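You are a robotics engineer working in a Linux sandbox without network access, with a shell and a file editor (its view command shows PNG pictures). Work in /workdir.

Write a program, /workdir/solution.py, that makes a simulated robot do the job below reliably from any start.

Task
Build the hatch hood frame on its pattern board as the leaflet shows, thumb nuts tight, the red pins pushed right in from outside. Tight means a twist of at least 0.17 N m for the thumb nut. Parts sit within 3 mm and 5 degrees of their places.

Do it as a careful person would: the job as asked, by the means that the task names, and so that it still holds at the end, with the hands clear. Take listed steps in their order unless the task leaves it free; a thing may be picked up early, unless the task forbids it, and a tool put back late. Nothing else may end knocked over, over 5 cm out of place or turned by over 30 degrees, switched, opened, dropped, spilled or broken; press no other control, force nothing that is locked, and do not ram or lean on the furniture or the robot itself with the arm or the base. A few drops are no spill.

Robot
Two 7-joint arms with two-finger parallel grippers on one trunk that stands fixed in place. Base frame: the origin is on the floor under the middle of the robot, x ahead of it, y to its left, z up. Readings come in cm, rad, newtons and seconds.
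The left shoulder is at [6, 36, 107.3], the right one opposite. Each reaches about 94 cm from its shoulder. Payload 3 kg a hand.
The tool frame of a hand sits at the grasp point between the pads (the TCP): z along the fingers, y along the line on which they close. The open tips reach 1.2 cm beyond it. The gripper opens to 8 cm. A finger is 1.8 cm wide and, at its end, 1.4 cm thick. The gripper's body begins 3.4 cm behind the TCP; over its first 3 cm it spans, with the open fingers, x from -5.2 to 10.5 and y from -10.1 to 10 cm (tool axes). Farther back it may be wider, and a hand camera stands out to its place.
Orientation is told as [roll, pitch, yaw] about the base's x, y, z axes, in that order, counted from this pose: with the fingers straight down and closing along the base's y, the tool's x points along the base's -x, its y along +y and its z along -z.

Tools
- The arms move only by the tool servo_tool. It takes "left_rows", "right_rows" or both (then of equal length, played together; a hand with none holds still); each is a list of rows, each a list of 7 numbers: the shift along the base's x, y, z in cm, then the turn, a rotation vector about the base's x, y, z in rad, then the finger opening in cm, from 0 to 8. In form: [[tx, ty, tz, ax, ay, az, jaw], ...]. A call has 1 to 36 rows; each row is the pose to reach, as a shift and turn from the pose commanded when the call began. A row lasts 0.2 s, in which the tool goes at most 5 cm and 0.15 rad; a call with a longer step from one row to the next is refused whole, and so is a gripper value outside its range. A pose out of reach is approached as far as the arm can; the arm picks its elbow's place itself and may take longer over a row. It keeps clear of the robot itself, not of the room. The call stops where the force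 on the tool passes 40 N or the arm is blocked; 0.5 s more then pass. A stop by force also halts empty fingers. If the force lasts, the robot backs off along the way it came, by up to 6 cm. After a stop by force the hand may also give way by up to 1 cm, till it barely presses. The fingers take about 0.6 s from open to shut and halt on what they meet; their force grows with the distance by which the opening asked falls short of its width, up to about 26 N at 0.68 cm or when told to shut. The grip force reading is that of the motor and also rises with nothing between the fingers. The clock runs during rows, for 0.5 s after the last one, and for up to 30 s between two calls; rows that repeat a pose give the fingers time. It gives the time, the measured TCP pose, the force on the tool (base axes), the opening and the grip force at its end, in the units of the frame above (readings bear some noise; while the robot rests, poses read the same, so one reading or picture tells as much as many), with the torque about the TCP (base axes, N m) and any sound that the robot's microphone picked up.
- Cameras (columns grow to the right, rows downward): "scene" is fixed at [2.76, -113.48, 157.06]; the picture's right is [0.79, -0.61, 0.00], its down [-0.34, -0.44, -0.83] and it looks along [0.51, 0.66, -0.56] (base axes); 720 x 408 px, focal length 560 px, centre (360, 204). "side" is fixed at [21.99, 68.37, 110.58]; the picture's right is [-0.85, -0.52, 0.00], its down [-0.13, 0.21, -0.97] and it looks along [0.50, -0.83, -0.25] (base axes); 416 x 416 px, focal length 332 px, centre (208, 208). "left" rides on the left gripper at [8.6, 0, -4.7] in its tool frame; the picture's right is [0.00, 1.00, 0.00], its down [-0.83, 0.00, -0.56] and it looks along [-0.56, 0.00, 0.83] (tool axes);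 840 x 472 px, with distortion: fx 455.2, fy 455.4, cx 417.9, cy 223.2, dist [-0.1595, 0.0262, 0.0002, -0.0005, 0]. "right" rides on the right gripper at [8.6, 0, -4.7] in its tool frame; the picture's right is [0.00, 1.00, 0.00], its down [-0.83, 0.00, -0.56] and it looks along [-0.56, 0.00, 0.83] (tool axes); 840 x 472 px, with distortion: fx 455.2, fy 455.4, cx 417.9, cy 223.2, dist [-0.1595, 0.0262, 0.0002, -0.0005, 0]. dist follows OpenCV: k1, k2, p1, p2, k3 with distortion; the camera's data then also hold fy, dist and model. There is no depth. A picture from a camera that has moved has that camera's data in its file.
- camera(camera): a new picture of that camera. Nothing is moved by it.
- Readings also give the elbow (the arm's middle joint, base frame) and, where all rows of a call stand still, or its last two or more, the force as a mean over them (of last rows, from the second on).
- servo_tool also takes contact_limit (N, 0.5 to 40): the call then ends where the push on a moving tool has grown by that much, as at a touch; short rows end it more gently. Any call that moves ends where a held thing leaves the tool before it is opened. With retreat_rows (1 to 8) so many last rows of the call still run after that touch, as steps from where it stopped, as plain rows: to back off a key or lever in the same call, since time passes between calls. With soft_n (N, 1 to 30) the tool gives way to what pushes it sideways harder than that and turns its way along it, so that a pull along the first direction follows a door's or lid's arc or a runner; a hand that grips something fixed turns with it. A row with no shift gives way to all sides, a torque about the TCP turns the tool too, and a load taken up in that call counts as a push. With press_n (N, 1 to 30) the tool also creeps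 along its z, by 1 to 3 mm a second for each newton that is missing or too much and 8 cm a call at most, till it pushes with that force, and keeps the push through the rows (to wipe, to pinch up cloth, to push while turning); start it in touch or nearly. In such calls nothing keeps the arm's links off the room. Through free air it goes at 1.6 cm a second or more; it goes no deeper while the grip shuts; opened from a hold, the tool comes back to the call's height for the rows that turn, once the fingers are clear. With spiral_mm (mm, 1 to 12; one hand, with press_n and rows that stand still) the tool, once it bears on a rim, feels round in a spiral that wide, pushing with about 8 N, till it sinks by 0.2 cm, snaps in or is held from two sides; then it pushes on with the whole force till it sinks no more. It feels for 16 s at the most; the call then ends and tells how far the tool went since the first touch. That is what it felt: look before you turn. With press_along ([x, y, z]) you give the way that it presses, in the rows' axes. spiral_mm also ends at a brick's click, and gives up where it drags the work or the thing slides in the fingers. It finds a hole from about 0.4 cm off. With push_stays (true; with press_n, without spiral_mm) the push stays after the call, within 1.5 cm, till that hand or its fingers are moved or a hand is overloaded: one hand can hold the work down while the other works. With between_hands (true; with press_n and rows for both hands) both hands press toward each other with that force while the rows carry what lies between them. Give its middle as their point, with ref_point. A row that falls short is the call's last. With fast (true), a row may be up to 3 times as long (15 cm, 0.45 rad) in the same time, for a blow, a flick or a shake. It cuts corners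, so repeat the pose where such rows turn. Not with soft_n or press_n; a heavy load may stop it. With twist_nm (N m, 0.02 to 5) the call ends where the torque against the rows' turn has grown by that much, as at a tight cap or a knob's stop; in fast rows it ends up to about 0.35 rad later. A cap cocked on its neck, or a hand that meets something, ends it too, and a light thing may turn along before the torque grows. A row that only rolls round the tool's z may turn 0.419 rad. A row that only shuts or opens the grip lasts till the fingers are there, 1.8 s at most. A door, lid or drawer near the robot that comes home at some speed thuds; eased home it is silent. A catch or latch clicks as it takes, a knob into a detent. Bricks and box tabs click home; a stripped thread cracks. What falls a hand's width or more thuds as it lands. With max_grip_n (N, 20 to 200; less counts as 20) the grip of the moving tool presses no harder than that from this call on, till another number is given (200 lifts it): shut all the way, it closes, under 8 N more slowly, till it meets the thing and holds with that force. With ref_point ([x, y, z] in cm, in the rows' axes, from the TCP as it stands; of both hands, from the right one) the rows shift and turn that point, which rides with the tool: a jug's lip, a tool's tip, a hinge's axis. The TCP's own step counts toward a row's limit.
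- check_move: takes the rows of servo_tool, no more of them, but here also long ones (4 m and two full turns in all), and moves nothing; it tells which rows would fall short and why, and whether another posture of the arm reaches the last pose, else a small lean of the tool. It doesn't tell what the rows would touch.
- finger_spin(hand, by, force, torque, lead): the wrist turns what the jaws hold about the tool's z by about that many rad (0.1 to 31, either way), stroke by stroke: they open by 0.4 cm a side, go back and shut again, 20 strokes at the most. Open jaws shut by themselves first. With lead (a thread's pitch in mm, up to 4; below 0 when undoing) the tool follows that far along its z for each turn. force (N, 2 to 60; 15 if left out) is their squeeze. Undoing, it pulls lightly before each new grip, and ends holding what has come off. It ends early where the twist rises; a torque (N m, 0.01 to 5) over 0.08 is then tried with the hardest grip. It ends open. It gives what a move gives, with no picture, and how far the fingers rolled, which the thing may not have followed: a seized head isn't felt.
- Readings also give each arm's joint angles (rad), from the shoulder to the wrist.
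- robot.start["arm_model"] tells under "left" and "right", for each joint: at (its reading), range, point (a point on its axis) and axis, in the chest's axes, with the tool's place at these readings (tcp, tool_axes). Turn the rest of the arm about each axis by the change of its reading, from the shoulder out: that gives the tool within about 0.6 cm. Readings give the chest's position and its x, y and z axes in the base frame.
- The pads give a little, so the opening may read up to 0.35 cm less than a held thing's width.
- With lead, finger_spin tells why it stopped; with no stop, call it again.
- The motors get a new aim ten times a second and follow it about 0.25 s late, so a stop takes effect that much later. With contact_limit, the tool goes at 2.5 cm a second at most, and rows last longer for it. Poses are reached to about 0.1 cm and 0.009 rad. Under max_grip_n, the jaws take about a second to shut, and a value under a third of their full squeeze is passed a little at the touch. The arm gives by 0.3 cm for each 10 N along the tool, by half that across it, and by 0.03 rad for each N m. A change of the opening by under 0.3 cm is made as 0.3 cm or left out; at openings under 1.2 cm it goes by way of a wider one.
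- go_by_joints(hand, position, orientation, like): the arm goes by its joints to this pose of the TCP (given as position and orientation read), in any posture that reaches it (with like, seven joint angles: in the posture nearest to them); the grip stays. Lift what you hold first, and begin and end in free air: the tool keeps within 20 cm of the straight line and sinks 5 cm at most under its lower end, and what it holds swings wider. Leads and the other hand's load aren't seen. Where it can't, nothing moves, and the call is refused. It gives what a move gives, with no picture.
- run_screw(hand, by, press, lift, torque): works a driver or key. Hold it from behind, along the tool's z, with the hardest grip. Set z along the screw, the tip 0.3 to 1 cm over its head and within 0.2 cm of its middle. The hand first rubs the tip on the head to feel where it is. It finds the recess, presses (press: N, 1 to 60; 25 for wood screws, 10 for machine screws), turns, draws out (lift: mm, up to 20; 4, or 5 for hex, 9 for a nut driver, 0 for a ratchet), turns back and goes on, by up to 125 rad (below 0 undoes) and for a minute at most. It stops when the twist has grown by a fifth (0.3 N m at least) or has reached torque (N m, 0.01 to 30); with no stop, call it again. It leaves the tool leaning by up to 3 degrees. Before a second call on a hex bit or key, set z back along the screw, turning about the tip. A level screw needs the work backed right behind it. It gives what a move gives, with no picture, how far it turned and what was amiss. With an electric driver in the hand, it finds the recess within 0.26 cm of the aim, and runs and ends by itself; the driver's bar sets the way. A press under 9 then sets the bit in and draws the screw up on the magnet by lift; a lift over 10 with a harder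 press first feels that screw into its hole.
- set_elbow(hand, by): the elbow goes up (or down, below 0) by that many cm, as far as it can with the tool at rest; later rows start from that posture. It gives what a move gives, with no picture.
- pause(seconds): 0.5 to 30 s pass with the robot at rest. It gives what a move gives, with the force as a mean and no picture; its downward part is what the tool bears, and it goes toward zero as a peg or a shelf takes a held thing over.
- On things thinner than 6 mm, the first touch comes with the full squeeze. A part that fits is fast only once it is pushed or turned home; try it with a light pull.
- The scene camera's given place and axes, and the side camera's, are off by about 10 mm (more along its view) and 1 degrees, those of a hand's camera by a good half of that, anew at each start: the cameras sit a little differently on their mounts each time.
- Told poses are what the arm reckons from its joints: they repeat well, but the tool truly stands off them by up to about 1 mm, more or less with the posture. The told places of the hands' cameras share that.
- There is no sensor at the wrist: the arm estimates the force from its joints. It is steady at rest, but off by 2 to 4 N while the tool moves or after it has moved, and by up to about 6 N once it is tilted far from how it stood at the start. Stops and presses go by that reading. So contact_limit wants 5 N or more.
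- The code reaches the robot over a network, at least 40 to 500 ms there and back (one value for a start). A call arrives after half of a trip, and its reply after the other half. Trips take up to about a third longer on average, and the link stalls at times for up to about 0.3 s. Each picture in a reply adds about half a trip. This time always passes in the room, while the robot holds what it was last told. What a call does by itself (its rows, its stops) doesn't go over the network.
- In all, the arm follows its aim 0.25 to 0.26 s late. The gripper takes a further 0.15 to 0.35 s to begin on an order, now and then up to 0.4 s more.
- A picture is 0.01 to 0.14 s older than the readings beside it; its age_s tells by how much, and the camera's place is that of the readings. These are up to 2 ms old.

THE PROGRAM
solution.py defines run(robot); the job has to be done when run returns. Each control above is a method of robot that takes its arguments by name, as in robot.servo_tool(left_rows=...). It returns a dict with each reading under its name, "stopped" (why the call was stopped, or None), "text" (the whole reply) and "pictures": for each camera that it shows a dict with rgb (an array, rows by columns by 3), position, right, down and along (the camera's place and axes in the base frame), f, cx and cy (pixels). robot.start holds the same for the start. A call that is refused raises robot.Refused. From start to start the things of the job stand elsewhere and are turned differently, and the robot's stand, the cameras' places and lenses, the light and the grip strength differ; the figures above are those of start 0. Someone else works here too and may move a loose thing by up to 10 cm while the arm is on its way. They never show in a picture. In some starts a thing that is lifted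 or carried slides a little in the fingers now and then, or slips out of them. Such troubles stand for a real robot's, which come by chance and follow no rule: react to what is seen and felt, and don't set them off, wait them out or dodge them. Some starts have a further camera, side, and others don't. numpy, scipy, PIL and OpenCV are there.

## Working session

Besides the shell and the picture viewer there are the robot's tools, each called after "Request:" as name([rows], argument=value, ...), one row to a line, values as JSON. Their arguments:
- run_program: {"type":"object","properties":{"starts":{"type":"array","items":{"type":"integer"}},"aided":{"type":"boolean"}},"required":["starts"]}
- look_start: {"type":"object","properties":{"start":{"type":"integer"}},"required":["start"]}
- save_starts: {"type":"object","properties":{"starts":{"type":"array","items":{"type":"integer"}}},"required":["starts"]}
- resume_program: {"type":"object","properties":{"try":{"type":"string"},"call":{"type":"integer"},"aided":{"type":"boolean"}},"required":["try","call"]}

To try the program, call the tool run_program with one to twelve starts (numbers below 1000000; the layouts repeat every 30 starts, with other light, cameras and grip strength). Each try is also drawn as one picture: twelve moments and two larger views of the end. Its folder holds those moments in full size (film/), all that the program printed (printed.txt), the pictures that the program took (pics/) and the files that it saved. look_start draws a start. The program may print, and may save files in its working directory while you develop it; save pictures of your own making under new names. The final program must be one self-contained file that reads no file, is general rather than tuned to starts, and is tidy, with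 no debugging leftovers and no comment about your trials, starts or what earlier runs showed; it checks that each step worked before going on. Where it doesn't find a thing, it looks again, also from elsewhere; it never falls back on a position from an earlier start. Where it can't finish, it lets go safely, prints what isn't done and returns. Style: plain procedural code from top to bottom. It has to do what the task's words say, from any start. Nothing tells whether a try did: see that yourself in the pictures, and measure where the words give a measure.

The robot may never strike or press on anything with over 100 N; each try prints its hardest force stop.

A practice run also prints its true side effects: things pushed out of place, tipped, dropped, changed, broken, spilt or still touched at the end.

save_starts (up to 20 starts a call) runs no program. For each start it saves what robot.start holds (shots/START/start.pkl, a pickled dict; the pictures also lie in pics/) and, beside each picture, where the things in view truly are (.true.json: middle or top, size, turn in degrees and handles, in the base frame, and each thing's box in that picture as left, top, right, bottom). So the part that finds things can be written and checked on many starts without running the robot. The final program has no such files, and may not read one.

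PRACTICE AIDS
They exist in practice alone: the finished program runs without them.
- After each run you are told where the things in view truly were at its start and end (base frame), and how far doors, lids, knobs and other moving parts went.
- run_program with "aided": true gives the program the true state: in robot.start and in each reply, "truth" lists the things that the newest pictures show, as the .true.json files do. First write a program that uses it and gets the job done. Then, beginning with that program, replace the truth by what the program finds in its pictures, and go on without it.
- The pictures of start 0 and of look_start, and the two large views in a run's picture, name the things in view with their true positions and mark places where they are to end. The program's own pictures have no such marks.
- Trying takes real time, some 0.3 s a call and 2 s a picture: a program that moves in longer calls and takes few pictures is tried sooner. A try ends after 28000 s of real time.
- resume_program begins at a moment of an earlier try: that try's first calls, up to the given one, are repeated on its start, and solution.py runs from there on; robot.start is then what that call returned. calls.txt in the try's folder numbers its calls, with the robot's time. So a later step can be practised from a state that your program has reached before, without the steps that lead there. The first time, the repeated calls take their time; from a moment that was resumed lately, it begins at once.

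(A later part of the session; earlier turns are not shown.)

Request:
run_program(starts=[27,28,29,30,31,32,33,34,35,36,37,38], aided=true)

```text
start 27: the program ran to its end; ended at 4193 s after 1356 calls; force stops 0; side effects: none; picture: runs/030_start27/film.png
truly, at the start (base frame, cm): teak pad middle [74.4, 10.1, 75.0], turned -93.0 degrees; teak pad middle [75.7, 18.3, 75.0], turned -91.0 degrees; deck mount middle [61.8, -48.2, 75.6], turned -94.0 degrees; quick pin middle [57.9, -14.2, 74.7], turned 168.0 degrees; deck mount middle [62.5, -55.7, 75.6], turned 2.0 degrees; quick pin middle [58.8, -23.6, 74.7], turned 161.0 degrees; deck mount middle [73.0, -53.0, 75.6], turned -3.0 degrees; quick pin middle [56.0, -31.6, 74.7], turned -180.0 degrees; deck mount middle [88.3, -52.7, 75.6], turned 91.0 degrees; quick pin middle [59.4, -40.2, 74.7], turned 175.0 degrees; hood bow middle [74.0, 32.1, 83.6], turned 0.0 degrees; hood bow middle [74.0, 24.9, 83.6], turned 0.0 degrees; roof batten middle [73.4, -31.1, 74.5], turned -93.0 degrees; roof batten middle [74.7, -38.2, 74.5], turned -95.0 degrees; roof batten middle [76.0, -42.8, 74.5], turned -90.0 degrees; thumb nut middle [57.8, 13.5, 75.0], turned 104.0 degrees
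truly, at the end (base frame, cm): teak pad middle [75.8, -24.1, 76.2], turned -90.0 degrees; teak pad middle [75.8, 2.0, 76.2], turned -90.0 degrees; deck mount middle [67.2, 2.0, 78.0], turned 90.0 degrees; quick pin middle [64.8, 3.1, 78.5], turned 175.0 degrees; deck mount middle [84.2, 1.9, 78.0], turned -90.0 degrees; quick pin middle [64.7, -25.1, 78.5], turned -8.0 degrees; deck mount middle [84.3, -24.0, 78.0], turned -90.0 degrees; quick pin middle [86.7, 3.0, 78.5], turned -6.0 degrees; deck mount middle [67.2, -24.0, 78.0], turned 90.0 degrees; quick pin middle [86.8, -25.1, 78.5], turned 9.0 degrees; hood bow middle [86.8, -11.1, 85.7], turned -90.0 degrees; hood bow middle [64.7, -11.0, 85.7], turned -90.0 degrees; roof batten middle [75.8, -16.5, 93.4], turned -90.0 degrees; roof batten middle [75.8, -5.5, 93.4], turned -90.0 degrees; roof batten middle [75.8, -11.0, 93.4], turned -90.0 degrees; thumb nut middle [81.6, -24.0, 77.9], turned 75.0 degrees
Trying again, as the right hand was stopped on its way.
Trying again, as the left hand was stopped on its way.
Trying again, as the nut is not where it was.
Trying again, as a nut was lost.
Trying again, as the bow can't be fitted as it is held.
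Trying again, as the pin did not go in.
The frame is built.

start 28: the program ran to its end; ended at 2204 s after 917 calls; force stops 0; side effects: none; picture: runs/030_start28/film.png
truly, at the start (base frame, cm): teak pad middle [74.1, 10.8, 75.0], turned -93.0 degrees; teak pad middle [82.3, 17.5, 75.0], turned -87.0 degrees; deck mount middle [65.0, -47.9, 75.6], turned -95.0 degrees; quick pin middle [58.0, -16.5, 74.7], turned 169.0 degrees; deck mount middle [60.9, -54.8, 75.6], turned -98.0 degrees; quick pin middle [56.9, -23.6, 74.7], turned 174.0 degrees; deck mount middle [88.0, -50.6, 75.6], turned 162.0 degrees; quick pin middle [59.5, -33.2, 74.7], turned -180.0 degrees; deck mount middle [75.9, -50.1, 75.6], turned -54.0 degrees; quick pin middle [56.9, -41.4, 74.7], turned -167.0 degrees; hood bow middle [74.0, 32.1, 83.6], turned 0.0 degrees; hood bow middle [74.0, 24.9, 83.6], turned 0.0 degrees; roof batten middle [74.9, -32.4, 74.5], turned -97.0 degrees; roof batten middle [83.6, -38.8, 74.5], turned -90.0 degrees; roof batten middle [76.0, -42.8, 74.5], turned -90.0 degrees; thumb nut middle [55.2, 15.9, 75.0], turned -163.0 degrees
truly, at the end (base frame, cm): teak pad middle [75.9, -24.0, 76.2], turned -90.0 degrees; teak pad middle [75.7, 2.0, 76.2], turned -90.0 degrees; deck mount middle [84.4, -24.0, 78.0], turned -89.0 degrees; quick pin middle [64.9, -25.1, 78.5], turned -6.0 degrees; deck mount middle [67.2, 1.9, 78.0], turned 90.0 degrees; quick pin middle [64.7, 3.0, 78.5], turned 176.0 degrees; deck mount middle [67.3, -24.0, 78.0], turned 91.0 degrees; quick pin middle [86.8, -25.1, 78.5], turned 9.0 degrees; deck mount middle [84.2, 2.0, 78.0], turned -90.0 degrees; quick pin middle [86.7, 3.1, 78.5], turned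 9.0 degrees; hood bow middle [86.8, -11.0, 85.7], turned 90.0 degrees; hood bow middle [64.8, -11.1, 85.7], turned -90.0 degrees; roof batten middle [75.9, -16.5, 93.4], turned 90.0 degrees; roof batten middle [75.8, -10.9, 93.4], turned -90.0 degrees; roof batten middle [75.7, -5.4, 93.4], turned -90.0 degrees; thumb nut middle [70.0, 2.0, 77.9], turned 173.0 degrees
Trying again, as the bow can't be fitted as it is held.
Trying again, as the left hand was stopped on its way.
The frame is built.

start 29: the program ran to its end; ended at 2525 s after 1021 calls; force stops 1, the hardest at 40 N; side effects: none; picture: runs/030_start29/film.png
truly, at the start (base frame, cm): teak pad middle [72.5, 11.5, 75.0], turned -89.0 degrees; teak pad middle [74.0, 18.0, 75.0], turned -90.0 degrees; deck mount middle [69.9, -51.2, 75.6], turned -154.0 degrees; quick pin middle [56.7, -15.6, 74.7], turned 176.0 degrees; deck mount middle [61.1, -51.5, 75.6], turned 129.0 degrees; quick pin middle [55.9, -24.4, 74.7], turned 179.0 degrees; deck mount middle [88.9, -53.6, 75.6], turned 152.0 degrees; quick pin middle [57.4, -32.5, 74.7], turned -150.0 degrees; deck mount middle [78.9, -52.5, 75.6], turned -95.0 degrees; quick pin middle [56.7, -42.1, 74.7], turned 162.0 degrees; hood bow middle [74.0, 32.1, 83.6], turned 0.0 degrees; hood bow middle [74.0, 24.9, 83.6], turned 0.0 degrees; roof batten middle [76.0, -32.4, 74.5], turned -90.0 degrees; roof batten middle [84.8, -38.0, 74.5], turned -88.0 degrees; roof batten middle [79.2, -44.2, 74.5], turned -91.0 degrees; thumb nut middle [57.6, 18.6, 75.0], turned -62.0 degrees
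truly, at the end (base frame, cm): teak pad middle [75.8, -24.0, 76.2], turned -89.0 degrees; teak pad middle [75.8, 1.9, 76.2], turned -90.0 degrees; deck mount middle [84.3, 1.9, 78.0], turned -90.0 degrees; quick pin middle [56.7, -15.6, 74.7], turned 176.0 degrees; deck mount middle [67.4, 2.0, 78.0], turned 90.0 degrees; quick pin middle [55.9, -24.4, 74.7], turned 179.0 degrees; deck mount middle [67.2, -24.2, 78.0], turned 93.0 degrees; quick pin middle [57.4, -32.5, 74.7], turned -150.0 degrees; deck mount middle [84.3, -23.9, 78.0], turned -90.0 degrees; quick pin middle [56.7, -42.1, 74.7], turned 162.0 degrees; hood bow middle [57.9, 2.8, 82.8], turned -88.0 degrees; hood bow middle [74.0, 24.9, 83.6], turned 0.0 degrees; roof batten middle [76.0, -32.4, 74.5], turned -90.0 degrees; roof batten middle [84.8, -38.0, 74.5], turned -88.0 degrees; roof batten middle [79.2, -44.2, 74.5], turned -91.0 degrees; thumb nut middle [70.0, 2.0, 77.9], turned -82.0 degrees
Trying again, as the bow can't be fitted as it is held.
Trying again, as the bow can't be fitted as it is held.
Trying again, as the bow can't be fitted as it is held.
Trying again, as the bow can't be fitted as it is held.
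Trying again, as the bow can't be fitted as it is held.
Trying again, as the bow did not go in.
Trying again, as the bow can't be fitted as it is held.
Trying again, as the bow did not go in.
Stopped, as no way was found to fit a bow. Not fitted: 2 x bow, 4 x pin, 3 x batten

start 30: the program ran to its end; ended at 2808 s after 1036 calls; force stops 0; side effects: none; picture: runs/030_start30/film.png
truly, at the start (base frame, cm): teak pad middle [69.3, 5.0, 75.0], turned -88.0 degrees; teak pad middle [78.8, 11.1, 75.0], turned -88.0 degrees; deck mount middle [67.9, -53.5, 75.6], turned -71.0 degrees; quick pin middle [58.7, -18.3, 74.7], turned -167.0 degrees; deck mount middle [71.6, -59.9, 75.6], turned 94.0 degrees; quick pin middle [56.6, -27.7, 74.7], turned 175.0 degrees; deck mount middle [91.3, -58.2, 75.6], turned -77.0 degrees; quick pin middle [57.3, -34.6, 74.7], turned -150.0 degrees; deck mount middle [57.7, -55.2, 75.6], turned 150.0 degrees; quick pin middle [57.2, -44.8, 74.7], turned -167.0 degrees; hood bow middle [74.0, 27.1, 83.6], turned 0.0 degrees; hood bow middle [74.0, 19.9, 83.6], turned 0.0 degrees; roof batten middle [75.5, -36.5, 74.5], turned -93.0 degrees; roof batten middle [74.6, -41.3, 74.5], turned -88.0 degrees; roof batten middle [74.2, -47.2, 74.5], turned -93.0 degrees; thumb nut middle [56.2, 12.9, 75.0], turned -107.0 degrees
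truly, at the end (base frame, cm): teak pad middle [75.8, -29.0, 76.2], turned -90.0 degrees; teak pad middle [75.8, -3.0, 76.2], turned -90.0 degrees; deck mount middle [84.3, -29.0, 78.0], turned -91.0 degrees; quick pin middle [64.8, -30.0, 78.5], turned -6.0 degrees; deck mount middle [67.3, -3.0, 78.0], turned 89.0 degrees; quick pin middle [64.7, -1.8, 78.5], turned 176.0 degrees; deck mount middle [67.2, -28.9, 78.0], turned 90.0 degrees; quick pin middle [86.8, -30.1, 78.5], turned 8.0 degrees; deck mount middle [84.3, -3.0, 78.0], turned -89.0 degrees; quick pin middle [86.7, -1.9, 78.5], turned -4.0 degrees; hood bow middle [64.8, -15.9, 85.7], turned -90.0 degrees; hood bow middle [86.8, -16.0, 85.7], turned -90.0 degrees; roof batten middle [75.9, -21.3, 93.4], turned 90.0 degrees; roof batten middle [75.7, -15.8, 93.4], turned 90.0 degrees; roof batten middle [75.7, -10.4, 93.4], turned -90.0 degrees; thumb nut middle [81.6, -3.0, 77.9], turned -127.0 degrees
Trying again, as something is in the way to the pad.
Trying again, as the fingers missed the mount.
Trying again, as the fingers missed the mount.
Trying again, as the bow has slipped.
Trying again, as the bow has slipped.
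Trying again, as the bow has slipped.
Trying again, as the bow has slipped.
Trying again, as the bow has slipped.
Trying again, as the bow has slipped.
The frame is built.

start 31: the program ran to its end; ended at 1894 s after 885 calls; force stops 0; side effects: none; picture: runs/030_start31/film.png
truly, at the start (base frame, cm): teak pad middle [71.4, 10.4, 75.0], turned -88.0 degrees; teak pad middle [74.7, 18.7, 75.0], turned 92.0 degrees; deck mount middle [69.4, -48.3, 75.6], turned -68.0 degrees; quick pin middle [55.3, -16.5, 74.7], turned -173.0 degrees; deck mount middle [65.2, -54.6, 75.6], turned -95.0 degrees; quick pin middle [59.4, -18.1, 74.7], turned 179.0 degrees; deck mount middle [89.7, -48.8, 75.6], turned 113.0 degrees; quick pin middle [56.6, -28.7, 74.7], turned -169.0 degrees; deck mount middle [76.0, -55.5, 75.6], turned -99.0 degrees; quick pin middle [60.2, -38.8, 74.7], turned -169.0 degrees; hood bow middle [74.0, 32.1, 83.6], turned 0.0 degrees; hood bow middle [74.0, 24.9, 83.6], turned 0.0 degrees; roof batten middle [76.0, -32.4, 74.5], turned -90.0 degrees; roof batten middle [77.9, -37.8, 74.5], turned -97.0 degrees; roof batten middle [76.0, -42.8, 74.5], turned -90.0 degrees; thumb nut middle [54.8, 18.6, 75.0], turned 3.0 degrees
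truly, at the end (base frame, cm): teak pad middle [75.8, -24.0, 76.2], turned -90.0 degrees; teak pad middle [75.8, 2.0, 76.2], turned 90.0 degrees; deck mount middle [67.3, 2.0, 78.0], turned 89.0 degrees; quick pin middle [64.8, 3.1, 78.5], turned 172.0 degrees; deck mount middle [84.3, 1.9, 78.0], turned -90.0 degrees; quick pin middle [64.8, -25.1, 78.5], turned -5.0 degrees; deck mount middle [67.3, -24.0, 78.0], turned 90.0 degrees; quick pin middle [86.7, 3.0, 78.5], turned -4.0 degrees; deck mount middle [84.3, -24.0, 78.0], turned -91.0 degrees; quick pin middle [86.8, -25.1, 78.5], turned 8.0 degrees; hood bow middle [86.8, -11.0, 85.7], turned 90.0 degrees; hood bow middle [64.8, -11.1, 85.7], turned -90.0 degrees; roof batten middle [75.8, -16.6, 93.4], turned 90.0 degrees; roof batten middle [75.7, -11.0, 93.4], turned 90.0 degrees; roof batten middle [75.7, -5.5, 93.4], turned -90.0 degrees; thumb nut middle [70.0, 2.0, 77.9], turned -24.0 degrees
Trying again, as the bow can't be fitted as it is held.
The frame is built.

start 32: the program ran to its end; ended at 498 s after 172 calls; force stops 0; side effects: none; picture: runs/030_start32/film.png
truly, at the start (base frame, cm): teak pad middle [72.9, 9.6, 75.0], turned -90.0 degrees; teak pad middle [78.1, 18.4, 75.0], turned -93.0 degrees; deck mount middle [57.7, -53.6, 75.6], turned -70.0 degrees; quick pin middle [58.7, -11.1, 74.7], turned 178.0 degrees; deck mount middle [93.7, -48.3, 75.6], turned -3.0 degrees; quick pin middle [57.0, -22.7, 74.7], turned 173.0 degrees; deck mount middle [69.2, -51.8, 75.6], turned -125.0 degrees; quick pin middle [55.6, -32.3, 74.7], turned -179.0 degrees; deck mount middle [83.6, -51.5, 75.6], turned -172.0 degrees; quick pin middle [59.1, -45.2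, 74.7], turned 174.0 degrees; hood bow middle [74.0, 32.1, 83.6], turned 0.0 degrees; hood bow middle [74.0, 24.9, 83.6], turned 0.0 degrees; roof batten middle [73.2, -32.4, 74.5], turned -85.0 degrees; roof batten middle [77.5, -37.9, 74.5], turned -88.0 degrees; roof batten middle [77.5, -43.3, 74.5], turned -88.0 degrees; thumb nut middle [60.3, 18.8, 75.0], turned 28.0 degrees
truly, at the end (base frame, cm): teak pad middle [75.9, -24.0, 76.2], turned -90.0 degrees; teak pad middle [74.3, -5.1, 76.2], turned 95.0 degrees; deck mount middle [57.7, -53.6, 75.6], turned -70.0 degrees; quick pin middle [73.9, -11.0, 75.9], turned 91.0 degrees; deck mount middle [93.7, -48.3, 75.6], turned -3.0 degrees; quick pin middle [57.0, -22.7, 74.7], turned 173.0 degrees; deck mount middle [69.2, -51.8, 75.6], turned -125.0 degrees; quick pin middle [55.6, -32.3, 74.7], turned -179.0 degrees; deck mount middle [83.6, -51.5, 75.6], turned -172.0 degrees; quick pin middle [59.1, -45.2, 74.7], turned 174.0 degrees; hood bow middle [74.0, 32.1, 83.6], turned 0.0 degrees; hood bow middle [74.0, 24.9, 83.6], turned 0.0 degrees; roof batten middle [73.2, -32.4, 74.5], turned -85.0 degrees; roof batten middle [77.5, -37.9, 74.5], turned -88.0 degrees; roof batten middle [77.5, -43.3, 74.5], turned -88.0 degrees; thumb nut middle [60.3, 18.8, 75.0], turned 28.0 degrees
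Trying again, as the left hand was stopped on its way.
Stopped, as no way was found to fit a pad. Not fitted: 1 x pad, 4 x mount, 4 x nut, 2 x bow, 4 x pin, 3 x batten

start 33: the program ran to its end; ended at 1475 s after 406 calls; force stops 0; side effects: none; picture: runs/030_start33/film.png
truly, at the start (base frame, cm): teak pad middle [71.8, 6.4, 75.0], turned -87.0 degrees; teak pad middle [78.5, 13.9, 75.0], turned -87.0 degrees; deck mount middle [57.2, -53.4, 75.6], turned -180.0 degrees; quick pin middle [57.7, -20.5, 74.7], turned -171.0 degrees; deck mount middle [58.7, -61.9, 75.6], turned 81.0 degrees; quick pin middle [58.4, -29.7, 74.7], turned 168.0 degrees; deck mount middle [65.4, -54.1, 75.6], turned 120.0 degrees; quick pin middle [57.4, -38.1, 74.7], turned 179.0 degrees; deck mount middle [84.2, -56.7, 75.6], turned -83.0 degrees; quick pin middle [56.3, -45.1, 74.7], turned 179.0 degrees; hood bow middle [74.0, 27.1, 83.6], turned 0.0 degrees; hood bow middle [74.0, 19.9, 83.6], turned 0.0 degrees; roof batten middle [73.3, -36.1, 74.5], turned -94.0 degrees; roof batten middle [75.7, -41.0, 74.5], turned -89.0 degrees; roof batten middle [73.4, -46.5, 74.5], turned -92.0 degrees; thumb nut middle [55.8, 14.3, 75.0], turned 112.0 degrees
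truly, at the end (base frame, cm): teak pad middle [75.8, -28.9, 76.2], turned -90.0 degrees; teak pad middle [75.8, -3.0, 76.2], turned -90.0 degrees; deck mount middle [84.3, -29.0, 78.0], turned -90.0 degrees; quick pin middle [57.7, -20.5, 74.7], turned -171.0 degrees; deck mount middle [84.3, -3.0, 78.0], turned -90.0 degrees; quick pin middle [58.4, -29.7, 74.7], turned 168.0 degrees; deck mount middle [67.0, -34.5, 76.2], turned 90.0 degrees; quick pin middle [57.4, -38.1, 74.7], turned 179.0 degrees; deck mount middle [67.3, -3.0, 78.0], turned 90.0 degrees; quick pin middle [56.3, -45.1, 74.7], turned 179.0 degrees; hood bow middle [74.0, 27.1, 83.6], turned 0.0 degrees; hood bow middle [74.0, 19.9, 83.6], turned 0.0 degrees; roof batten middle [73.3, -36.7, 74.5], turned -91.0 degrees; roof batten middle [75.7, -41.0, 74.5], turned -89.0 degrees; roof batten middle [73.5, -46.2, 74.5], turned -94.0 degrees; thumb nut middle [55.8, 14.3, 75.0], turned 112.0 degrees
Trying again, as the right hand was stopped on its way.
Trying again, as the right hand was stopped on its way.
Trying again, as a mount was lost.
Trying again, as a mount was lost.
Trying again, as a mount was lost.
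Stopped, as no way was found to fit a mount. Not fitted: 1 x mount, 4 x nut, 2 x bow, 4 x pin, 3 x batten

start 34: the program ran to its end; ended at 2104 s after 928 calls; force stops 0; side effects: none; picture: runs/030_start34/film.png
truly, at the start (base frame, cm): teak pad middle [72.7, 10.6, 75.0], turned -83.0 degrees; teak pad middle [74.0, 18.0, 75.0], turned -90.0 degrees; deck mount middle [62.7, -49.3, 75.6], turned -82.0 degrees; quick pin middle [56.9, -15.4, 74.7], turned 168.0 degrees; deck mount middle [66.4, -55.8, 75.6], turned -112.0 degrees; quick pin middle [58.4, -22.5, 74.7], turned -174.0 degrees; deck mount middle [73.4, -49.1, 75.6], turned -78.0 degrees; quick pin middle [59.9, -31.9, 74.7], turned -174.0 degrees; deck mount middle [90.3, -50.0, 75.6], turned 128.0 degrees; quick pin middle [55.6, -42.1, 74.7], turned 173.0 degrees; hood bow middle [74.0, 32.1, 83.6], turned 0.0 degrees; hood bow middle [74.0, 24.9, 83.6], turned 0.0 degrees; roof batten middle [75.3, -32.4, 74.5], turned -84.0 degrees; roof batten middle [72.9, -38.5, 74.5], turned -87.0 degrees; roof batten middle [75.4, -43.6, 74.5], turned -91.0 degrees; thumb nut middle [55.3, 7.6, 75.0], turned 99.0 degrees
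truly, at the end (base frame, cm): teak pad middle [75.8, -24.0, 76.2], turned -90.0 degrees; teak pad middle [75.9, 2.0, 76.2], turned -90.0 degrees; deck mount middle [84.3, 2.0, 78.0], turned -91.0 degrees; quick pin middle [64.7, 3.1, 78.5], turned 175.0 degrees; deck mount middle [67.3, 2.0, 78.0], turned 91.0 degrees; quick pin middle [64.8, -25.0, 78.5], turned -8.0 degrees; deck mount middle [84.3, -24.0, 78.0], turned -90.0 degrees; quick pin middle [86.8, -25.0, 78.5], turned 8.0 degrees; deck mount middle [67.2, -23.9, 78.0], turned 90.0 degrees; quick pin middle [86.8, 3.0, 78.5], turned -6.0 degrees; hood bow middle [86.8, -11.0, 85.7], turned 90.0 degrees; hood bow middle [64.8, -11.0, 85.7], turned -90.0 degrees; roof batten middle [75.7, -16.5, 93.4], turned -90.0 degrees; roof batten middle [75.8, -5.5, 93.4], turned -90.0 degrees; roof batten middle [75.7, -11.0, 93.4], turned -90.0 degrees; thumb nut middle [70.0, 2.0, 77.9], turned 68.0 degrees
Trying again, as the bow can't be fitted as it is held.
The frame is built.

start 35: the program ran to its end; ended at 2071 s after 919 calls; force stops 0; side effects: none; picture: runs/030_start35/film.png
truly, at the start (base frame, cm): teak pad middle [74.0, 11.2, 75.0], turned -90.0 degrees; teak pad middle [79.4, 17.8, 75.0], turned 89.0 degrees; deck mount middle [67.8, -47.9, 75.6], turned -94.0 degrees; quick pin middle [58.5, -16.1, 74.7], turned -176.0 degrees; deck mount middle [63.0, -56.0, 75.6], turned -95.0 degrees; quick pin middle [58.6, -24.8, 74.7], turned 173.0 degrees; deck mount middle [79.3, -51.1, 75.6], turned -83.0 degrees; quick pin middle [55.0, -30.1, 74.7], turned 178.0 degrees; deck mount middle [54.7, -48.0, 75.6], turned 162.0 degrees; quick pin middle [59.5, -39.9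, 74.7], turned 159.0 degrees; hood bow middle [74.0, 32.1, 83.6], turned 0.0 degrees; hood bow middle [74.0, 24.9, 83.6], turned 0.0 degrees; roof batten middle [75.7, -31.6, 74.5], turned -92.0 degrees; roof batten middle [76.1, -38.3, 74.5], turned -94.0 degrees; roof batten middle [75.6, -43.5, 74.5], turned -90.0 degrees; thumb nut middle [56.6, 7.2, 75.0], turned -118.0 degrees
truly, at the end (base frame, cm): teak pad middle [75.8, -24.0, 76.2], turned -90.0 degrees; teak pad middle [75.8, 2.0, 76.2], turned 90.0 degrees; deck mount middle [67.3, -23.9, 78.0], turned 90.0 degrees; quick pin middle [64.8, 3.1, 78.5], turned 174.0 degrees; deck mount middle [67.3, 2.0, 78.0], turned 90.0 degrees; quick pin middle [64.8, -25.0, 78.5], turned -7.0 degrees; deck mount middle [84.3, -24.0, 78.0], turned -90.0 degrees; quick pin middle [86.9, 3.1, 78.5], turned -4.0 degrees; deck mount middle [84.3, 2.1, 78.0], turned -90.0 degrees; quick pin middle [86.7, -25.0, 78.5], turned 8.0 degrees; hood bow middle [86.8, -10.9, 85.7], turned 90.0 degrees; hood bow middle [64.8, -10.9, 85.7], turned -90.0 degrees; roof batten middle [75.9, -16.5, 93.4], turned 90.0 degrees; roof batten middle [75.7, -10.9, 93.4], turned -90.0 degrees; roof batten middle [75.8, -5.4, 93.4], turned -90.0 degrees; thumb nut middle [70.0, 2.0, 77.9], turned 87.0 degrees
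Trying again, as the nut is not where it was.
Trying again, as the bow can't be fitted as it is held.
Trying again, as the bow can't be fitted as it is held.
The frame is built.

start 36: the program ran to its end; ended at 1459 s after 532 calls; force stops 1, the hardest at 40 N; side effects: none; picture: runs/030_start36/film.png
truly, at the start (base frame, cm): teak pad middle [70.3, 9.9, 75.0], turned -90.0 degrees; teak pad middle [76.5, 18.6, 75.0], turned -85.0 degrees; deck mount middle [66.9, -53.1, 75.6], turned 159.0 degrees; quick pin middle [58.4, -16.5, 74.7], turned 178.0 degrees; deck mount middle [57.6, -53.3, 75.6], turned 9.0 degrees; quick pin middle [54.4, -16.8, 74.7], turned -179.0 degrees; deck mount middle [77.3, -51.6, 75.6], turned -108.0 degrees; quick pin middle [57.8, -27.1, 74.7], turned 153.0 degrees; deck mount middle [90.8, -50.0, 75.6], turned 93.0 degrees; quick pin middle [58.2, -36.7, 74.7], turned -164.0 degrees; hood bow middle [74.0, 32.1, 83.6], turned 0.0 degrees; hood bow middle [74.0, 24.9, 83.6], turned 0.0 degrees; roof batten middle [76.0, -32.4, 74.5], turned -90.0 degrees; roof batten middle [74.5, -38.8, 74.5], turned 89.0 degrees; roof batten middle [70.7, -45.8, 74.5], turned -91.0 degrees; thumb nut middle [58.7, 16.0, 75.0], turned 161.0 degrees
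truly, at the end (base frame, cm): teak pad middle [75.8, -24.0, 76.2], turned -90.0 degrees; teak pad middle [75.8, 2.0, 76.2], turned 90.0 degrees; deck mount middle [84.3, -24.0, 78.0], turned -90.0 degrees; quick pin middle [58.4, -16.5, 74.7], turned 178.0 degrees; deck mount middle [84.3, 2.0, 78.0], turned -89.0 degrees; quick pin middle [54.4, -16.8, 74.7], turned -179.0 degrees; deck mount middle [67.3, 2.0, 78.0], turned 90.0 degrees; quick pin middle [57.8, -27.1, 74.7], turned 153.0 degrees; deck mount middle [61.4, -51.2, 75.6], turned 88.0 degrees; quick pin middle [58.2, -36.7, 74.7], turned -164.0 degrees; hood bow middle [74.0, 32.1, 83.6], turned 0.0 degrees; hood bow middle [74.0, 24.9, 83.6], turned 0.0 degrees; roof batten middle [76.0, -32.4, 74.5], turned -90.0 degrees; roof batten middle [74.5, -38.8, 74.5], turned 89.0 degrees; roof batten middle [70.7, -45.8, 74.5], turned -91.0 degrees; thumb nut middle [58.7, 16.0, 75.0], turned 161.0 degrees
Trying again, as the left hand was stopped on its way.
Trying again, as the mount is not where it was.
Trying again, as the mount can't be fitted as it is held.
Trying again, as the mount does not sit right.
Trying again, as the mount has slipped.
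Trying again, as the mount has slipped.
Trying again, as the mount has slipped.
Trying again, as the mount has slipped.
Trying again, as the mount has slipped.
Trying again, as the mount has slipped.
Trying again, as the mount has slipped.
Stopped, as no way was found to fit a mount. Not fitted: 1 x mount, 4 x nut, 2 x bow, 4 x pin, 3 x batten

start 37: the program ran to its end; ended at 2559 s after 1075 calls; force stops 0; side effects: none; picture: runs/030_start37/film.png
truly, at the start (base frame, cm): teak pad middle [74.0, 11.2, 75.0], turned -90.0 degrees; teak pad middle [78.3, 18.0, 75.0], turned -84.0 degrees; deck mount middle [66.1, -48.1, 75.6], turned 103.0 degrees; quick pin middle [58.1, -14.7, 74.7], turned 158.0 degrees; deck mount middle [61.3, -55.7, 75.6], turned -84.0 degrees; quick pin middle [54.6, -21.6, 74.7], turned -180.0 degrees; deck mount middle [77.4, -48.5, 75.6], turned -81.0 degrees; quick pin middle [56.3, -31.9, 74.7], turned -148.0 degrees; deck mount middle [88.9, -49.7, 75.6], turned -85.0 degrees; quick pin middle [56.7, -39.3, 74.7], turned -172.0 degrees; hood bow middle [74.0, 32.1, 83.6], turned 0.0 degrees; hood bow middle [74.0, 24.9, 83.6], turned 0.0 degrees; roof batten middle [75.9, -32.0, 74.5], turned -96.0 degrees; roof batten middle [74.6, -37.2, 74.5], turned -90.0 degrees; roof batten middle [81.1, -41.7, 74.5], turned -89.0 degrees; thumb nut middle [57.4, 14.6, 75.0], turned -42.0 degrees
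truly, at the end (base frame, cm): teak pad middle [75.8, -23.9, 76.2], turned -90.0 degrees; teak pad middle [75.9, 2.1, 76.2], turned -90.0 degrees; deck mount middle [67.4, 2.0, 78.0], turned 91.0 degrees; quick pin middle [64.8, -25.1, 78.5], turned -7.0 degrees; deck mount middle [84.4, 2.0, 78.0], turned -91.0 degrees; quick pin middle [64.8, 3.0, 78.5], turned 177.0 degrees; deck mount middle [84.3, -24.0, 78.0], turned -91.0 degrees; quick pin middle [86.8, -25.1, 78.5], turned 7.0 degrees; deck mount middle [67.3, -24.0, 78.0], turned 91.0 degrees; quick pin middle [86.9, 3.1, 78.5], turned -6.0 degrees; hood bow middle [86.9, -11.0, 85.7], turned 90.0 degrees; hood bow middle [64.8, -11.0, 85.7], turned -90.0 degrees; roof batten middle [75.8, -16.5, 93.4], turned 90.0 degrees; roof batten middle [75.9, -5.5, 93.4], turned -90.0 degrees; roof batten middle [75.9, -11.0, 93.4], turned -90.0 degrees; thumb nut middle [70.0, 2.0, 77.9], turned -70.0 degrees
Trying again, as the left hand was stopped on its way.
Trying again, as the left hand was stopped on its way.
Trying again, as the bow can't be fitted as it is held.
Trying again, as the bow can't be fitted as it is held.
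Trying again, as the bow can't be fitted as it is held.
Trying again, as the pin did not go in.
The frame is built.

start 38: the program ran to its end; ended at 939 s after 425 calls; force stops 0; side effects: none; picture: runs/030_start38/film.png
truly, at the start (base frame, cm): teak pad middle [71.9, 7.5, 75.0], turned -91.0 degrees; teak pad middle [74.0, 13.0, 75.0], turned -90.0 degrees; deck mount middle [60.9, -57.9, 75.6], turned 153.0 degrees; quick pin middle [55.8, -19.2, 74.7], turned -178.0 degrees; deck mount middle [91.3, -57.5, 75.6], turned 163.0 degrees; quick pin middle [58.9, -29.4, 74.7], turned 164.0 degrees; deck mount middle [72.4, -53.3, 75.6], turned -76.0 degrees; quick pin middle [58.7, -37.7, 74.7], turned -169.0 degrees; deck mount middle [76.7, -59.5, 75.6], turned -101.0 degrees; quick pin middle [57.4, -49.2, 74.7], turned -155.0 degrees; hood bow middle [74.0, 27.1, 83.6], turned 0.0 degrees; hood bow middle [74.0, 19.9, 83.6], turned 0.0 degrees; roof batten middle [75.5, -37.7, 74.5], turned -87.0 degrees; roof batten middle [77.2, -42.8, 74.5], turned -91.0 degrees; roof batten middle [75.8, -47.6, 74.5], turned -90.0 degrees; thumb nut middle [54.4, 13.0, 75.0], turned 97.0 degrees
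truly, at the end (base frame, cm): teak pad middle [75.9, -28.9, 76.2], turned -90.0 degrees; teak pad middle [75.8, -3.1, 76.2], turned -90.0 degrees; deck mount middle [62.3, -56.1, 75.6], turned 46.0 degrees; quick pin middle [55.8, -19.2, 74.7], turned -178.0 degrees; deck mount middle [91.3, -57.5, 75.6], turned 163.0 degrees; quick pin middle [58.9, -29.4, 74.7], turned 164.0 degrees; deck mount middle [72.4, -53.3, 75.6], turned -76.0 degrees; quick pin middle [58.7, -37.7, 74.7], turned -169.0 degrees; deck mount middle [76.7, -59.5, 75.6], turned -101.0 degrees; quick pin middle [57.4, -49.2, 74.7], turned -155.0 degrees; hood bow middle [74.0, 27.1, 83.6], turned 0.0 degrees; hood bow middle [74.0, 19.9, 83.6], turned 0.0 degrees; roof batten middle [75.5, -37.7, 74.5], turned -87.0 degrees; roof batten middle [77.2, -42.8, 74.5], turned -91.0 degrees; roof batten middle [75.8, -47.6, 74.5], turned -90.0 degrees; thumb nut middle [54.4, 13.0, 75.0], turned 97.0 degrees
Trying again, as something is in the way to the pad.
Trying again, as the mount has slipped.
Trying again, as the mount has slipped.
Trying again, as the mount can't be fitted as it is held.
Stopped, as no way was found to fit a mount. Not fitted: 4 x mount, 4 x nut, 2 x bow, 4 x pin, 3 x batten
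```

```bash
cd /workdir; for s in 28 31 29; do echo "== $s"; awk '/STATE s10/{f=1} f' runs/030_start$s/notes.txt | grep -vE 'cand|anchor' | head -48 | cut -c1-220; done
```

```text
== 28
 613   1375 p90 STATE s10
 613   1375 p90 =====plan bow 1 0 left watched [ 0.     0.    15.     3.142  0.     1.571] from [73.939 32.03  74.823  0.     0.     1.575] to [57.216  2.883 74.023  0.     0.     0.004] True
 616   1396 p91 measure bow 0.603 179 [0.024 0.177 0.027 0.    0.    0.   ] near 0.60 far 0.60 colour 1.00
 618   1400 p91 feel False -0.023 [-0.7  0.8  0.7]
 619   1402 p91 shut 2.16 37.0 [-0.2  2.   0.7]
 622   1415 p91 feel False 0.197 [-1.6 -1.4  1.5]
 625   1419 p92 measure bow 0.45 185 [-0.079  0.134  0.002  0.     0.     0.004] near 0.45 far 0.43 colour 1.00
 625   1419 p92 =====plan bow 1 0 right watched [ 0.    -2.75  15.    -2.742  0.    -1.571] from [57.137  3.016 74.023  0.     0.     0.009] to [ 86.773 -10.957  76.923   0.      0.      0.006] False
 629   1433 p93 measure bow 0.403 348 [ 0.043 -0.311  0.015  0.     0.     0.002] near 0.40 far 0.41 colour 1.00
 631   1437 p93 feel False 0.031 [-1.9  0.5  0.6]
 632   1439 p93 shut 2.15 37.3 [-1.8  0.4  0.7]
 639   1454 p95 measure bow 0.528 1338 [-0.087 -0.708 -0.184 -0.048  0.023 -0.019] near 0.53 far 0.53 colour 1.00
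 639   1454 p95 align [ 0.083  0.708 -1.316] [ 0.047 -0.023  0.018]
 639   1454 p95 TROUBLE the bow can't be fitted as it is held
 639   1454 p95 truth [86.9, -11.3, 90.2]/-91.0 [74.0, 24.9, 83.6]/0.0
 639   1454 p95 STATE t1453
 643   1468 p95 feel False 0.278 [-1.   0.7  3.3]
 656   1529 p99 found bow 0.478 [57.185  2.691 74.037 -0.003  0.     0.011]
 656   1529 p99 neighbour pin 0.423 [ 57.974 -16.608  74.763   0.      0.     -1.74 ] [ 58.079 -16.59   74.82    0.003  -0.033  -1.693]
 656   1529 p99 =====plan bow 1 0 right watched [ 0.     2.75  15.     2.842  0.    -1.571] from [57.185  2.721 74.023  0.     0.     0.011] to [ 86.773 -10.957  76.923   0.      0.     -3.136] False
 659   1569 p100 measure bow 0.433 328 [ 0.1   -0.177 -0.004  0.     0.     0.001] near 0.43 far 0.43 colour 1.00
 661   1573 p100 feel False 0.081 [ 0.3 -0.2  0. ]
 662   1575 p100 shut 2.15 37.0 [ 0.   0.6 -0.3]
 668   1592 p102 measure bow 0.554 1342 [-0.222  0.045  0.053  0.002 -0.    -0.005] near 0.55 far 0.55 colour 1.00
 668   1592 p102 align [-0.222  0.044 -1.553] [ 0.002 -0.     0.005]
 670   1594 p103 measure bow 0.539 681 [ 0.057 -0.062  0.034 -0.005 -0.002  0.003] near 0.54 far 0.54 colour 1.00
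 670   1594 p103 align [ 0.057 -0.062 -0.034] [-0.005 -0.002 -0.003]
 672   1596 p104 measure bow 0.538 677 [ 0.005 -0.032  0.015 -0.001 -0.    -0.   ] near 0.54 far 0.54 colour 1.00
 672   1596 p104 align [ 0.006 -0.032 -0.015] [-0.001 -0.     0.   ]
 673   1600 p104 feel False 0.272 [-2.1 -0.4  2.9]
 674   1602 p104 pushed 0.122
 675   1602 p105 measure bow 0.573 535 [-0.009 -0.025 -0.013 -0.002  0.     0.   ] near 0.57 far 0.57 colour 1.00
 675   1602 p105 seated [-0.008 -0.028 -0.109] [-0.003 -0.    -0.   ]
 681   1614 p107 measure bow 0.599 1214 [-0.032  0.049 -0.065  0.002  0.001 -0.001] near 0.60 far 0.60 colour 1.00
 681   1614 p107 built bow True [-0.041  0.021 -0.043] [-0.001  0.     0.001]
 681   1614 p107 truth [86.8, -11.0, 85.7]/90.0 [74.0, 24.9, 83.6]/0.0
 681   1614 p107 STATE s11
 681   1614 p107 =====plan bow -1 0 left watched [ 0.     0.    15.     3.142  0.     1.571] from [73.969 24.83  74.823  0.     0.     1.575] to [ 64.799 -11.138  76.923   0.      0.      0.006] False
 683   1621 p108 measure bow 0.601 180 [ 0.001  0.203  0.019  0.     0.    -0.   ] near 0.60 far 0.59 colour 1.00
 685   1625 p108 feel False 0.007 [-0.2 -0.6 -0.3]
 686   1627 p108 shut 2.16 36.9 [-0.7 -1.2 -0.2]
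 695   1652 p110 measure bow 0.526 1105 [-0.001 -0.349  0.05  -0.004  0.001  0.006] near 0.53 far 0.53 colour 1.00
 695   1652 p110 align [-0.001  0.349 -1.55 ] [ 0.004 -0.001 -0.006]
 697   1655 p111 measure bow 0.534 625 [ 0.024 -0.042 -0.013 -0.002  0.001 -0.001] near 0.53 far 0.53 colour 1.00
 697   1655 p111 align [-0.024  0.042  0.013] [ 0.002 -0.001  0.001]
 698   1658 p111 feel False 0.202 [0.1 1.5 1. ]
 699   1659 p111 pushed 0.052
 700   1659 p112 measure bow 0.496 497 [ 0.018 -0.082  0.023 -0.    -0.002  0.001] near 0.50 far 0.52 colour 1.00
== 31
 616   1268 p93 STATE s10
 616   1268 p93 =====plan bow 1 0 left watched [ 0.     0.    15.     3.142  0.     1.571] from [73.911 32.012 74.724  0.     0.     1.573] to [57.247  2.925 73.924  0.     0.     0.002] True
 619   1284 p94 measure bow 0.608 193 [ 0.062  0.103  0.011  0.     0.    -0.001] near 0.61 far 0.61 colour 1.00
 621   1288 p94 feel False -0.054 [0.9 0.1 2.3]
 622   1289 p94 shut 2.18 30.0 [1.  0.2 2.5]
 625   1302 p94 feel False 0.146 [ 0.7 -0.1  1.3]
 628   1305 p95 measure bow 0.495 188 [-0.038 -0.134  0.028  0.     0.     0.004] near 0.49 far 0.49 colour 1.00
 628   1305 p95 =====plan bow 1 0 right watched [ 0.    -2.75  15.    -2.742  0.    -1.571] from [57.21   2.792 73.924  0.     0.     0.006] to [ 86.766 -11.061  76.824   0.      0.      0.004] False
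 632   1318 p96 measure bow 0.47 309 [ 0.107 -0.21   0.039  0.     0.     0.002] near 0.47 far 0.47 colour 1.00
 634   1322 p96 feel False 0.013 [-0.3  0.5  0.5]
 635   1323 p96 shut 2.16 29.9 [-0.3  0.5  0.4]
 642   1337 p98 measure bow 0.544 1302 [ 0.012  0.055  0.054  0.001  0.003 -0.004] near 0.54 far 0.54 colour 1.00
 642   1337 p98 align [-0.012 -0.056 -1.554] [-0.001 -0.003  0.004]
 642   1337 p98 TROUBLE the bow can't be fitted as it is held
 642   1337 p98 truth [86.7, -11.0, 90.5]/-90.0 [74.0, 24.9, 83.6]/0.0
 642   1337 p98 STATE t1337
 646   1350 p98 feel False 0.249 [-0.9 -1.4  2.9]
 658   1405 p102 found bow 0.468 [57.188  2.741 73.922 -0.001 -0.001  0.013]
 658   1405 p102 neighbour pin 0.442 [ 59.331 -18.282  74.664   0.      0.     -1.572] [ 59.342 -18.221  74.61   -0.001   0.007  -1.569]
 658   1405 p102 neighbour pin 0.512 [ 55.266 -16.593  74.664   0.      0.     -1.422] [ 55.278 -16.546  74.632   0.009  -0.009  -1.42 ]
 658   1405 p102 =====plan bow 1 0 right watched [ 0.     2.75  15.     2.842  0.    -1.571] from [57.174  2.748 73.924  0.     0.     0.013] to [ 86.766 -11.061  76.824   0.      0.     -3.138] False
 661   1444 p103 measure bow 0.499 305 [ 0.14  -0.211  0.009  0.     0.     0.001] near 0.50 far 0.50 colour 1.00
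 663   1447 p103 feel False 0.016 [-3.2 -0.7  4.2]
 664   1449 p103 shut 2.16 30.1 [-2.6 -0.1  4.4]
 670   1465 p105 measure bow 0.536 1340 [-0.225 -0.031 -0.004 -0.001  0.008 -0.001] near 0.54 far 0.54 colour 1.00
 670   1465 p105 align [-0.225 -0.032 -1.496] [-0.001  0.008  0.001]
 672   1467 p106 measure bow 0.522 688 [ 0.004 -0.065 -0.019 -0.001  0.001 -0.007] near 0.52 far 0.52 colour 1.00
 672   1467 p106 align [ 0.004 -0.065  0.019] [-0.001  0.001  0.007]
 674   1468 p107 measure bow 0.536 689 [ 0.013  0.054 -0.017  0.002  0.001  0.002] near 0.54 far 0.53 colour 1.00
 674   1468 p107 align [0.013 0.054 0.017] [ 0.002  0.001 -0.002]
 676   1470 p108 measure bow 0.533 689 [-0.036  0.069 -0.01   0.003  0.003  0.002] near 0.53 far 0.53 colour 1.00
 676   1470 p108 align [-0.036  0.069  0.01 ] [ 0.003  0.003 -0.002]
 678   1472 p109 measure bow 0.518 690 [ 0.001 -0.089  0.05  -0.003 -0.     0.   ] near 0.52 far 0.52 colour 1.00
 678   1472 p109 align [ 0.002 -0.089 -0.05 ] [-0.003 -0.    -0.   ]
 680   1473 p110 measure bow 0.533 688 [ 0.024  0.022  0.001 -0.002 -0.     0.001] near 0.53 far 0.53 colour 1.00
 680   1473 p110 align [ 0.024  0.022 -0.001] [-0.002 -0.    -0.001]
 681   1476 p110 feel False 0.16 [-1.1 -1.9  4. ]
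 681   1476 p110 pushed 0.01
 682   1476 p111 measure bow 0.544 524 [-0.067 -0.07   0.141 -0.005  0.001 -0.003] near 0.54 far 0.54 colour 1.00
 682   1476 p111 seated [-0.067 -0.071  0.009] [-0.006  0.001  0.002]
 688   1488 p113 measure bow 0.591 1202 [0.021 0.016 0.047 0.004 0.001 0.003] near 0.59 far 0.59 colour 1.00
 688   1488 p113 built bow True [-0.046 -0.054 -0.038] [-0.002  0.003 -0.001]
 688   1488 p113 truth [86.8, -11.0, 85.7]/90.0 [74.0, 24.9, 83.6]/0.0
 688   1488 p113 STATE s11
 688   1488 p113 =====plan bow -1 0 left watched [ 0.     0.    15.     3.142  0.     1.571] from [73.926 24.812 74.724  0.     0.     1.573] to [ 64.796 -11.09   76.824   0.      0.     -0.   ] False
 690   1496 p114 measure bow 0.627 196 [ 0.041  0.086  0.016  0.     0.    -0.001] near 0.63 far 0.63 colour 1.00
 692   1499 p114 feel False 0.046 [0.3 0.4 2. ]
 693   1501 p114 shut 2.16 30.6 [0.1 0.1 2.4]
== 29
 614   1304 p91 STATE s10
 614   1304 p91 =====plan bow 1 0 left watched [ 0.     0.    15.     3.142  0.     1.571] from [73.923 32.044 74.69   0.     0.     1.574] to [57.254  2.957 73.89   0.     0.     0.002] True
 617   1323 p92 measure bow 0.648 203 [ 0.039  0.098  0.027  0.     0.    -0.001] near 0.65 far 0.65 colour 1.00
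 619   1326 p92 feel False 0.02 [ 0.1 -1.3 -0.4]
 620   1328 p92 shut 2.16 25.9 [ 0.2 -1.2 -0.3]
 623   1341 p92 feel False 0.22 [ 0.3 -0.1  2.8]
 627   1345 p93 measure bow 0.64 202 [ 0.042 -0.034  0.022  0.     0.    -0.   ] near 0.64 far 0.64 colour 1.00
 627   1345 p93 =====plan bow 1 0 right watched [ 0.    -2.75  15.    -2.742  0.    -1.571] from [57.296  2.922 73.89   0.     0.     0.002] to [ 86.812 -11.007  76.79    0.      0.      0.002] False
 631   1358 p94 measure bow 0.498 322 [ 0.07  -0.232  0.035  0.     0.     0.003] near 0.50 far 0.50 colour 1.00
 633   1362 p94 feel False -0.029 [-0.4 -2.2  0.8]
 634   1363 p94 shut 2.16 26.3 [-0.9 -2.4  0.9]
 641   1377 p96 measure bow 0.58 1302 [ 0.01   0.074  0.064  0.001  0.    -0.007] near 0.58 far 0.58 colour 1.00
 641   1377 p96 align [-0.009 -0.074 -1.564] [-0.001 -0.     0.007]
 641   1377 p96 TROUBLE the bow can't be fitted as it is held
 641   1377 p96 truth [86.8, -10.9, 90.5]/-90.0 [74.0, 24.9, 83.6]/0.0
 641   1377 p96 STATE t1377
 645   1390 p96 feel False 0.223 [ 0.5 -2.1  3.1]
 657   1445 p100 found bow 0.499 [57.318  2.676 73.938  0.    -0.    -3.127]
 657   1445 p100 neighbour pin 0.474 [ 56.666 -15.745  74.63    0.      0.     -1.609] [ 56.721 -15.718  74.705   0.001  -0.017  -1.578]
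 657   1445 p100 =====plan bow 1 0 right watched [ 0.     2.75  15.    -2.742  0.     1.571] from [57.32   2.68  73.89   0.     0.    -3.127] to [ 86.812 -11.007  76.79    0.      0.     -3.14 ] False
 661   1485 p101 measure bow 0.479 327 [-0.119  0.063  0.039  0.     0.     0.001] near 0.48 far 0.48 colour 1.00
 663   1488 p101 feel False -0.003 [-1.2 -0.8 -0.6]
 664   1490 p101 shut 2.16 26.1 [-0.7 -1.9  0. ]
 670   1502 p103 measure bow 0.574 1300 [ 0.042  0.     0.057  0.004 -0.    -0.007] near 0.57 far 0.57 colour 1.00
 670   1502 p103 align [ 0.042  0.001 -1.557] [ 0.004 -0.     0.007]
 670   1502 p103 TROUBLE the bow can't be fitted as it is held
 670   1502 p103 truth [86.7, -11.0, 90.5]/-90.0 [74.0, 24.9, 83.6]/0.0
 670   1502 p103 STATE t1502
 674   1515 p103 feel False 0.24 [-1.3 -2.4  3.3]
 686   1572 p107 found bow 0.52 [57.369  2.605 73.94   0.001  0.    -3.118]
 686   1572 p107 neighbour pin 0.476 [ 56.721 -15.718  74.63    0.      0.     -1.578] [ 56.731 -15.725  74.723   0.009  -0.02   -1.581]
 686   1572 p107 =====plan bow 1 0 right watched [ 0.    -2.75  15.     2.842  0.     1.571] from [57.367  2.615 73.89   0.     0.    -3.118] to [ 86.812 -11.007  76.79    0.      0.      0.002] False
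 689   1611 p108 measure bow 0.487 316 [-0.102  0.126  0.019  0.     0.    -0.002] near 0.49 far 0.49 colour 1.00
 691   1615 p108 feel False 0.034 [ 0.6 -2.  -0.4]
 692   1616 p108 shut 2.16 26.2 [ 0.6 -2.3 -0.3]
 698   1632 p110 measure bow 0.585 1343 [-0.029 -0.212  0.038 -0.005 -0.001 -0.001] near 0.58 far 0.59 colour 1.00
 698   1632 p110 align [ 0.028  0.212 -1.538] [0.005 0.001 0.001]
 700   1634 p111 measure bow 0.56 678 [ 0.094  0.016 -0.001 -0.    -0.003 -0.002] near 0.56 far 0.56 colour 1.00
 700   1634 p111 align [-0.094 -0.016  0.001] [0.    0.003 0.002]
 702   1636 p112 measure bow 0.553 678 [ 0.053 -0.034  0.027 -0.    -0.003 -0.002] near 0.55 far 0.56 colour 1.00
 702   1636 p112 align [-0.053  0.034 -0.027] [0.    0.003 0.002]
 704   1638 p113 measure bow 0.561 677 [-0.006 -0.106 -0.013 -0.007  0.     0.002] near 0.56 far 0.56 colour 1.00
 704   1638 p113 align [0.006 0.106 0.013] [ 0.007 -0.    -0.002]
 706   1639 p114 measure bow 0.571 681 [-0.015  0.088  0.01   0.004  0.     0.002] near 0.57 far 0.57 colour 1.00
 706   1639 p114 align [ 0.015 -0.088 -0.01 ] [-0.004 -0.    -0.002]
 708   1641 p115 measure bow 0.576 681 [-0.026  0.062 -0.018  0.002  0.003 -0.004] near 0.58 far 0.58 colour 1.00
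 708   1641 p115 align [ 0.027 -0.062  0.018] [-0.002 -0.003  0.004]
 710   1642 p116 measure bow 0.569 678 [-0.039 -0.082 -0.027 -0.004  0.001  0.003] near 0.57 far 0.57 colour 1.00
```

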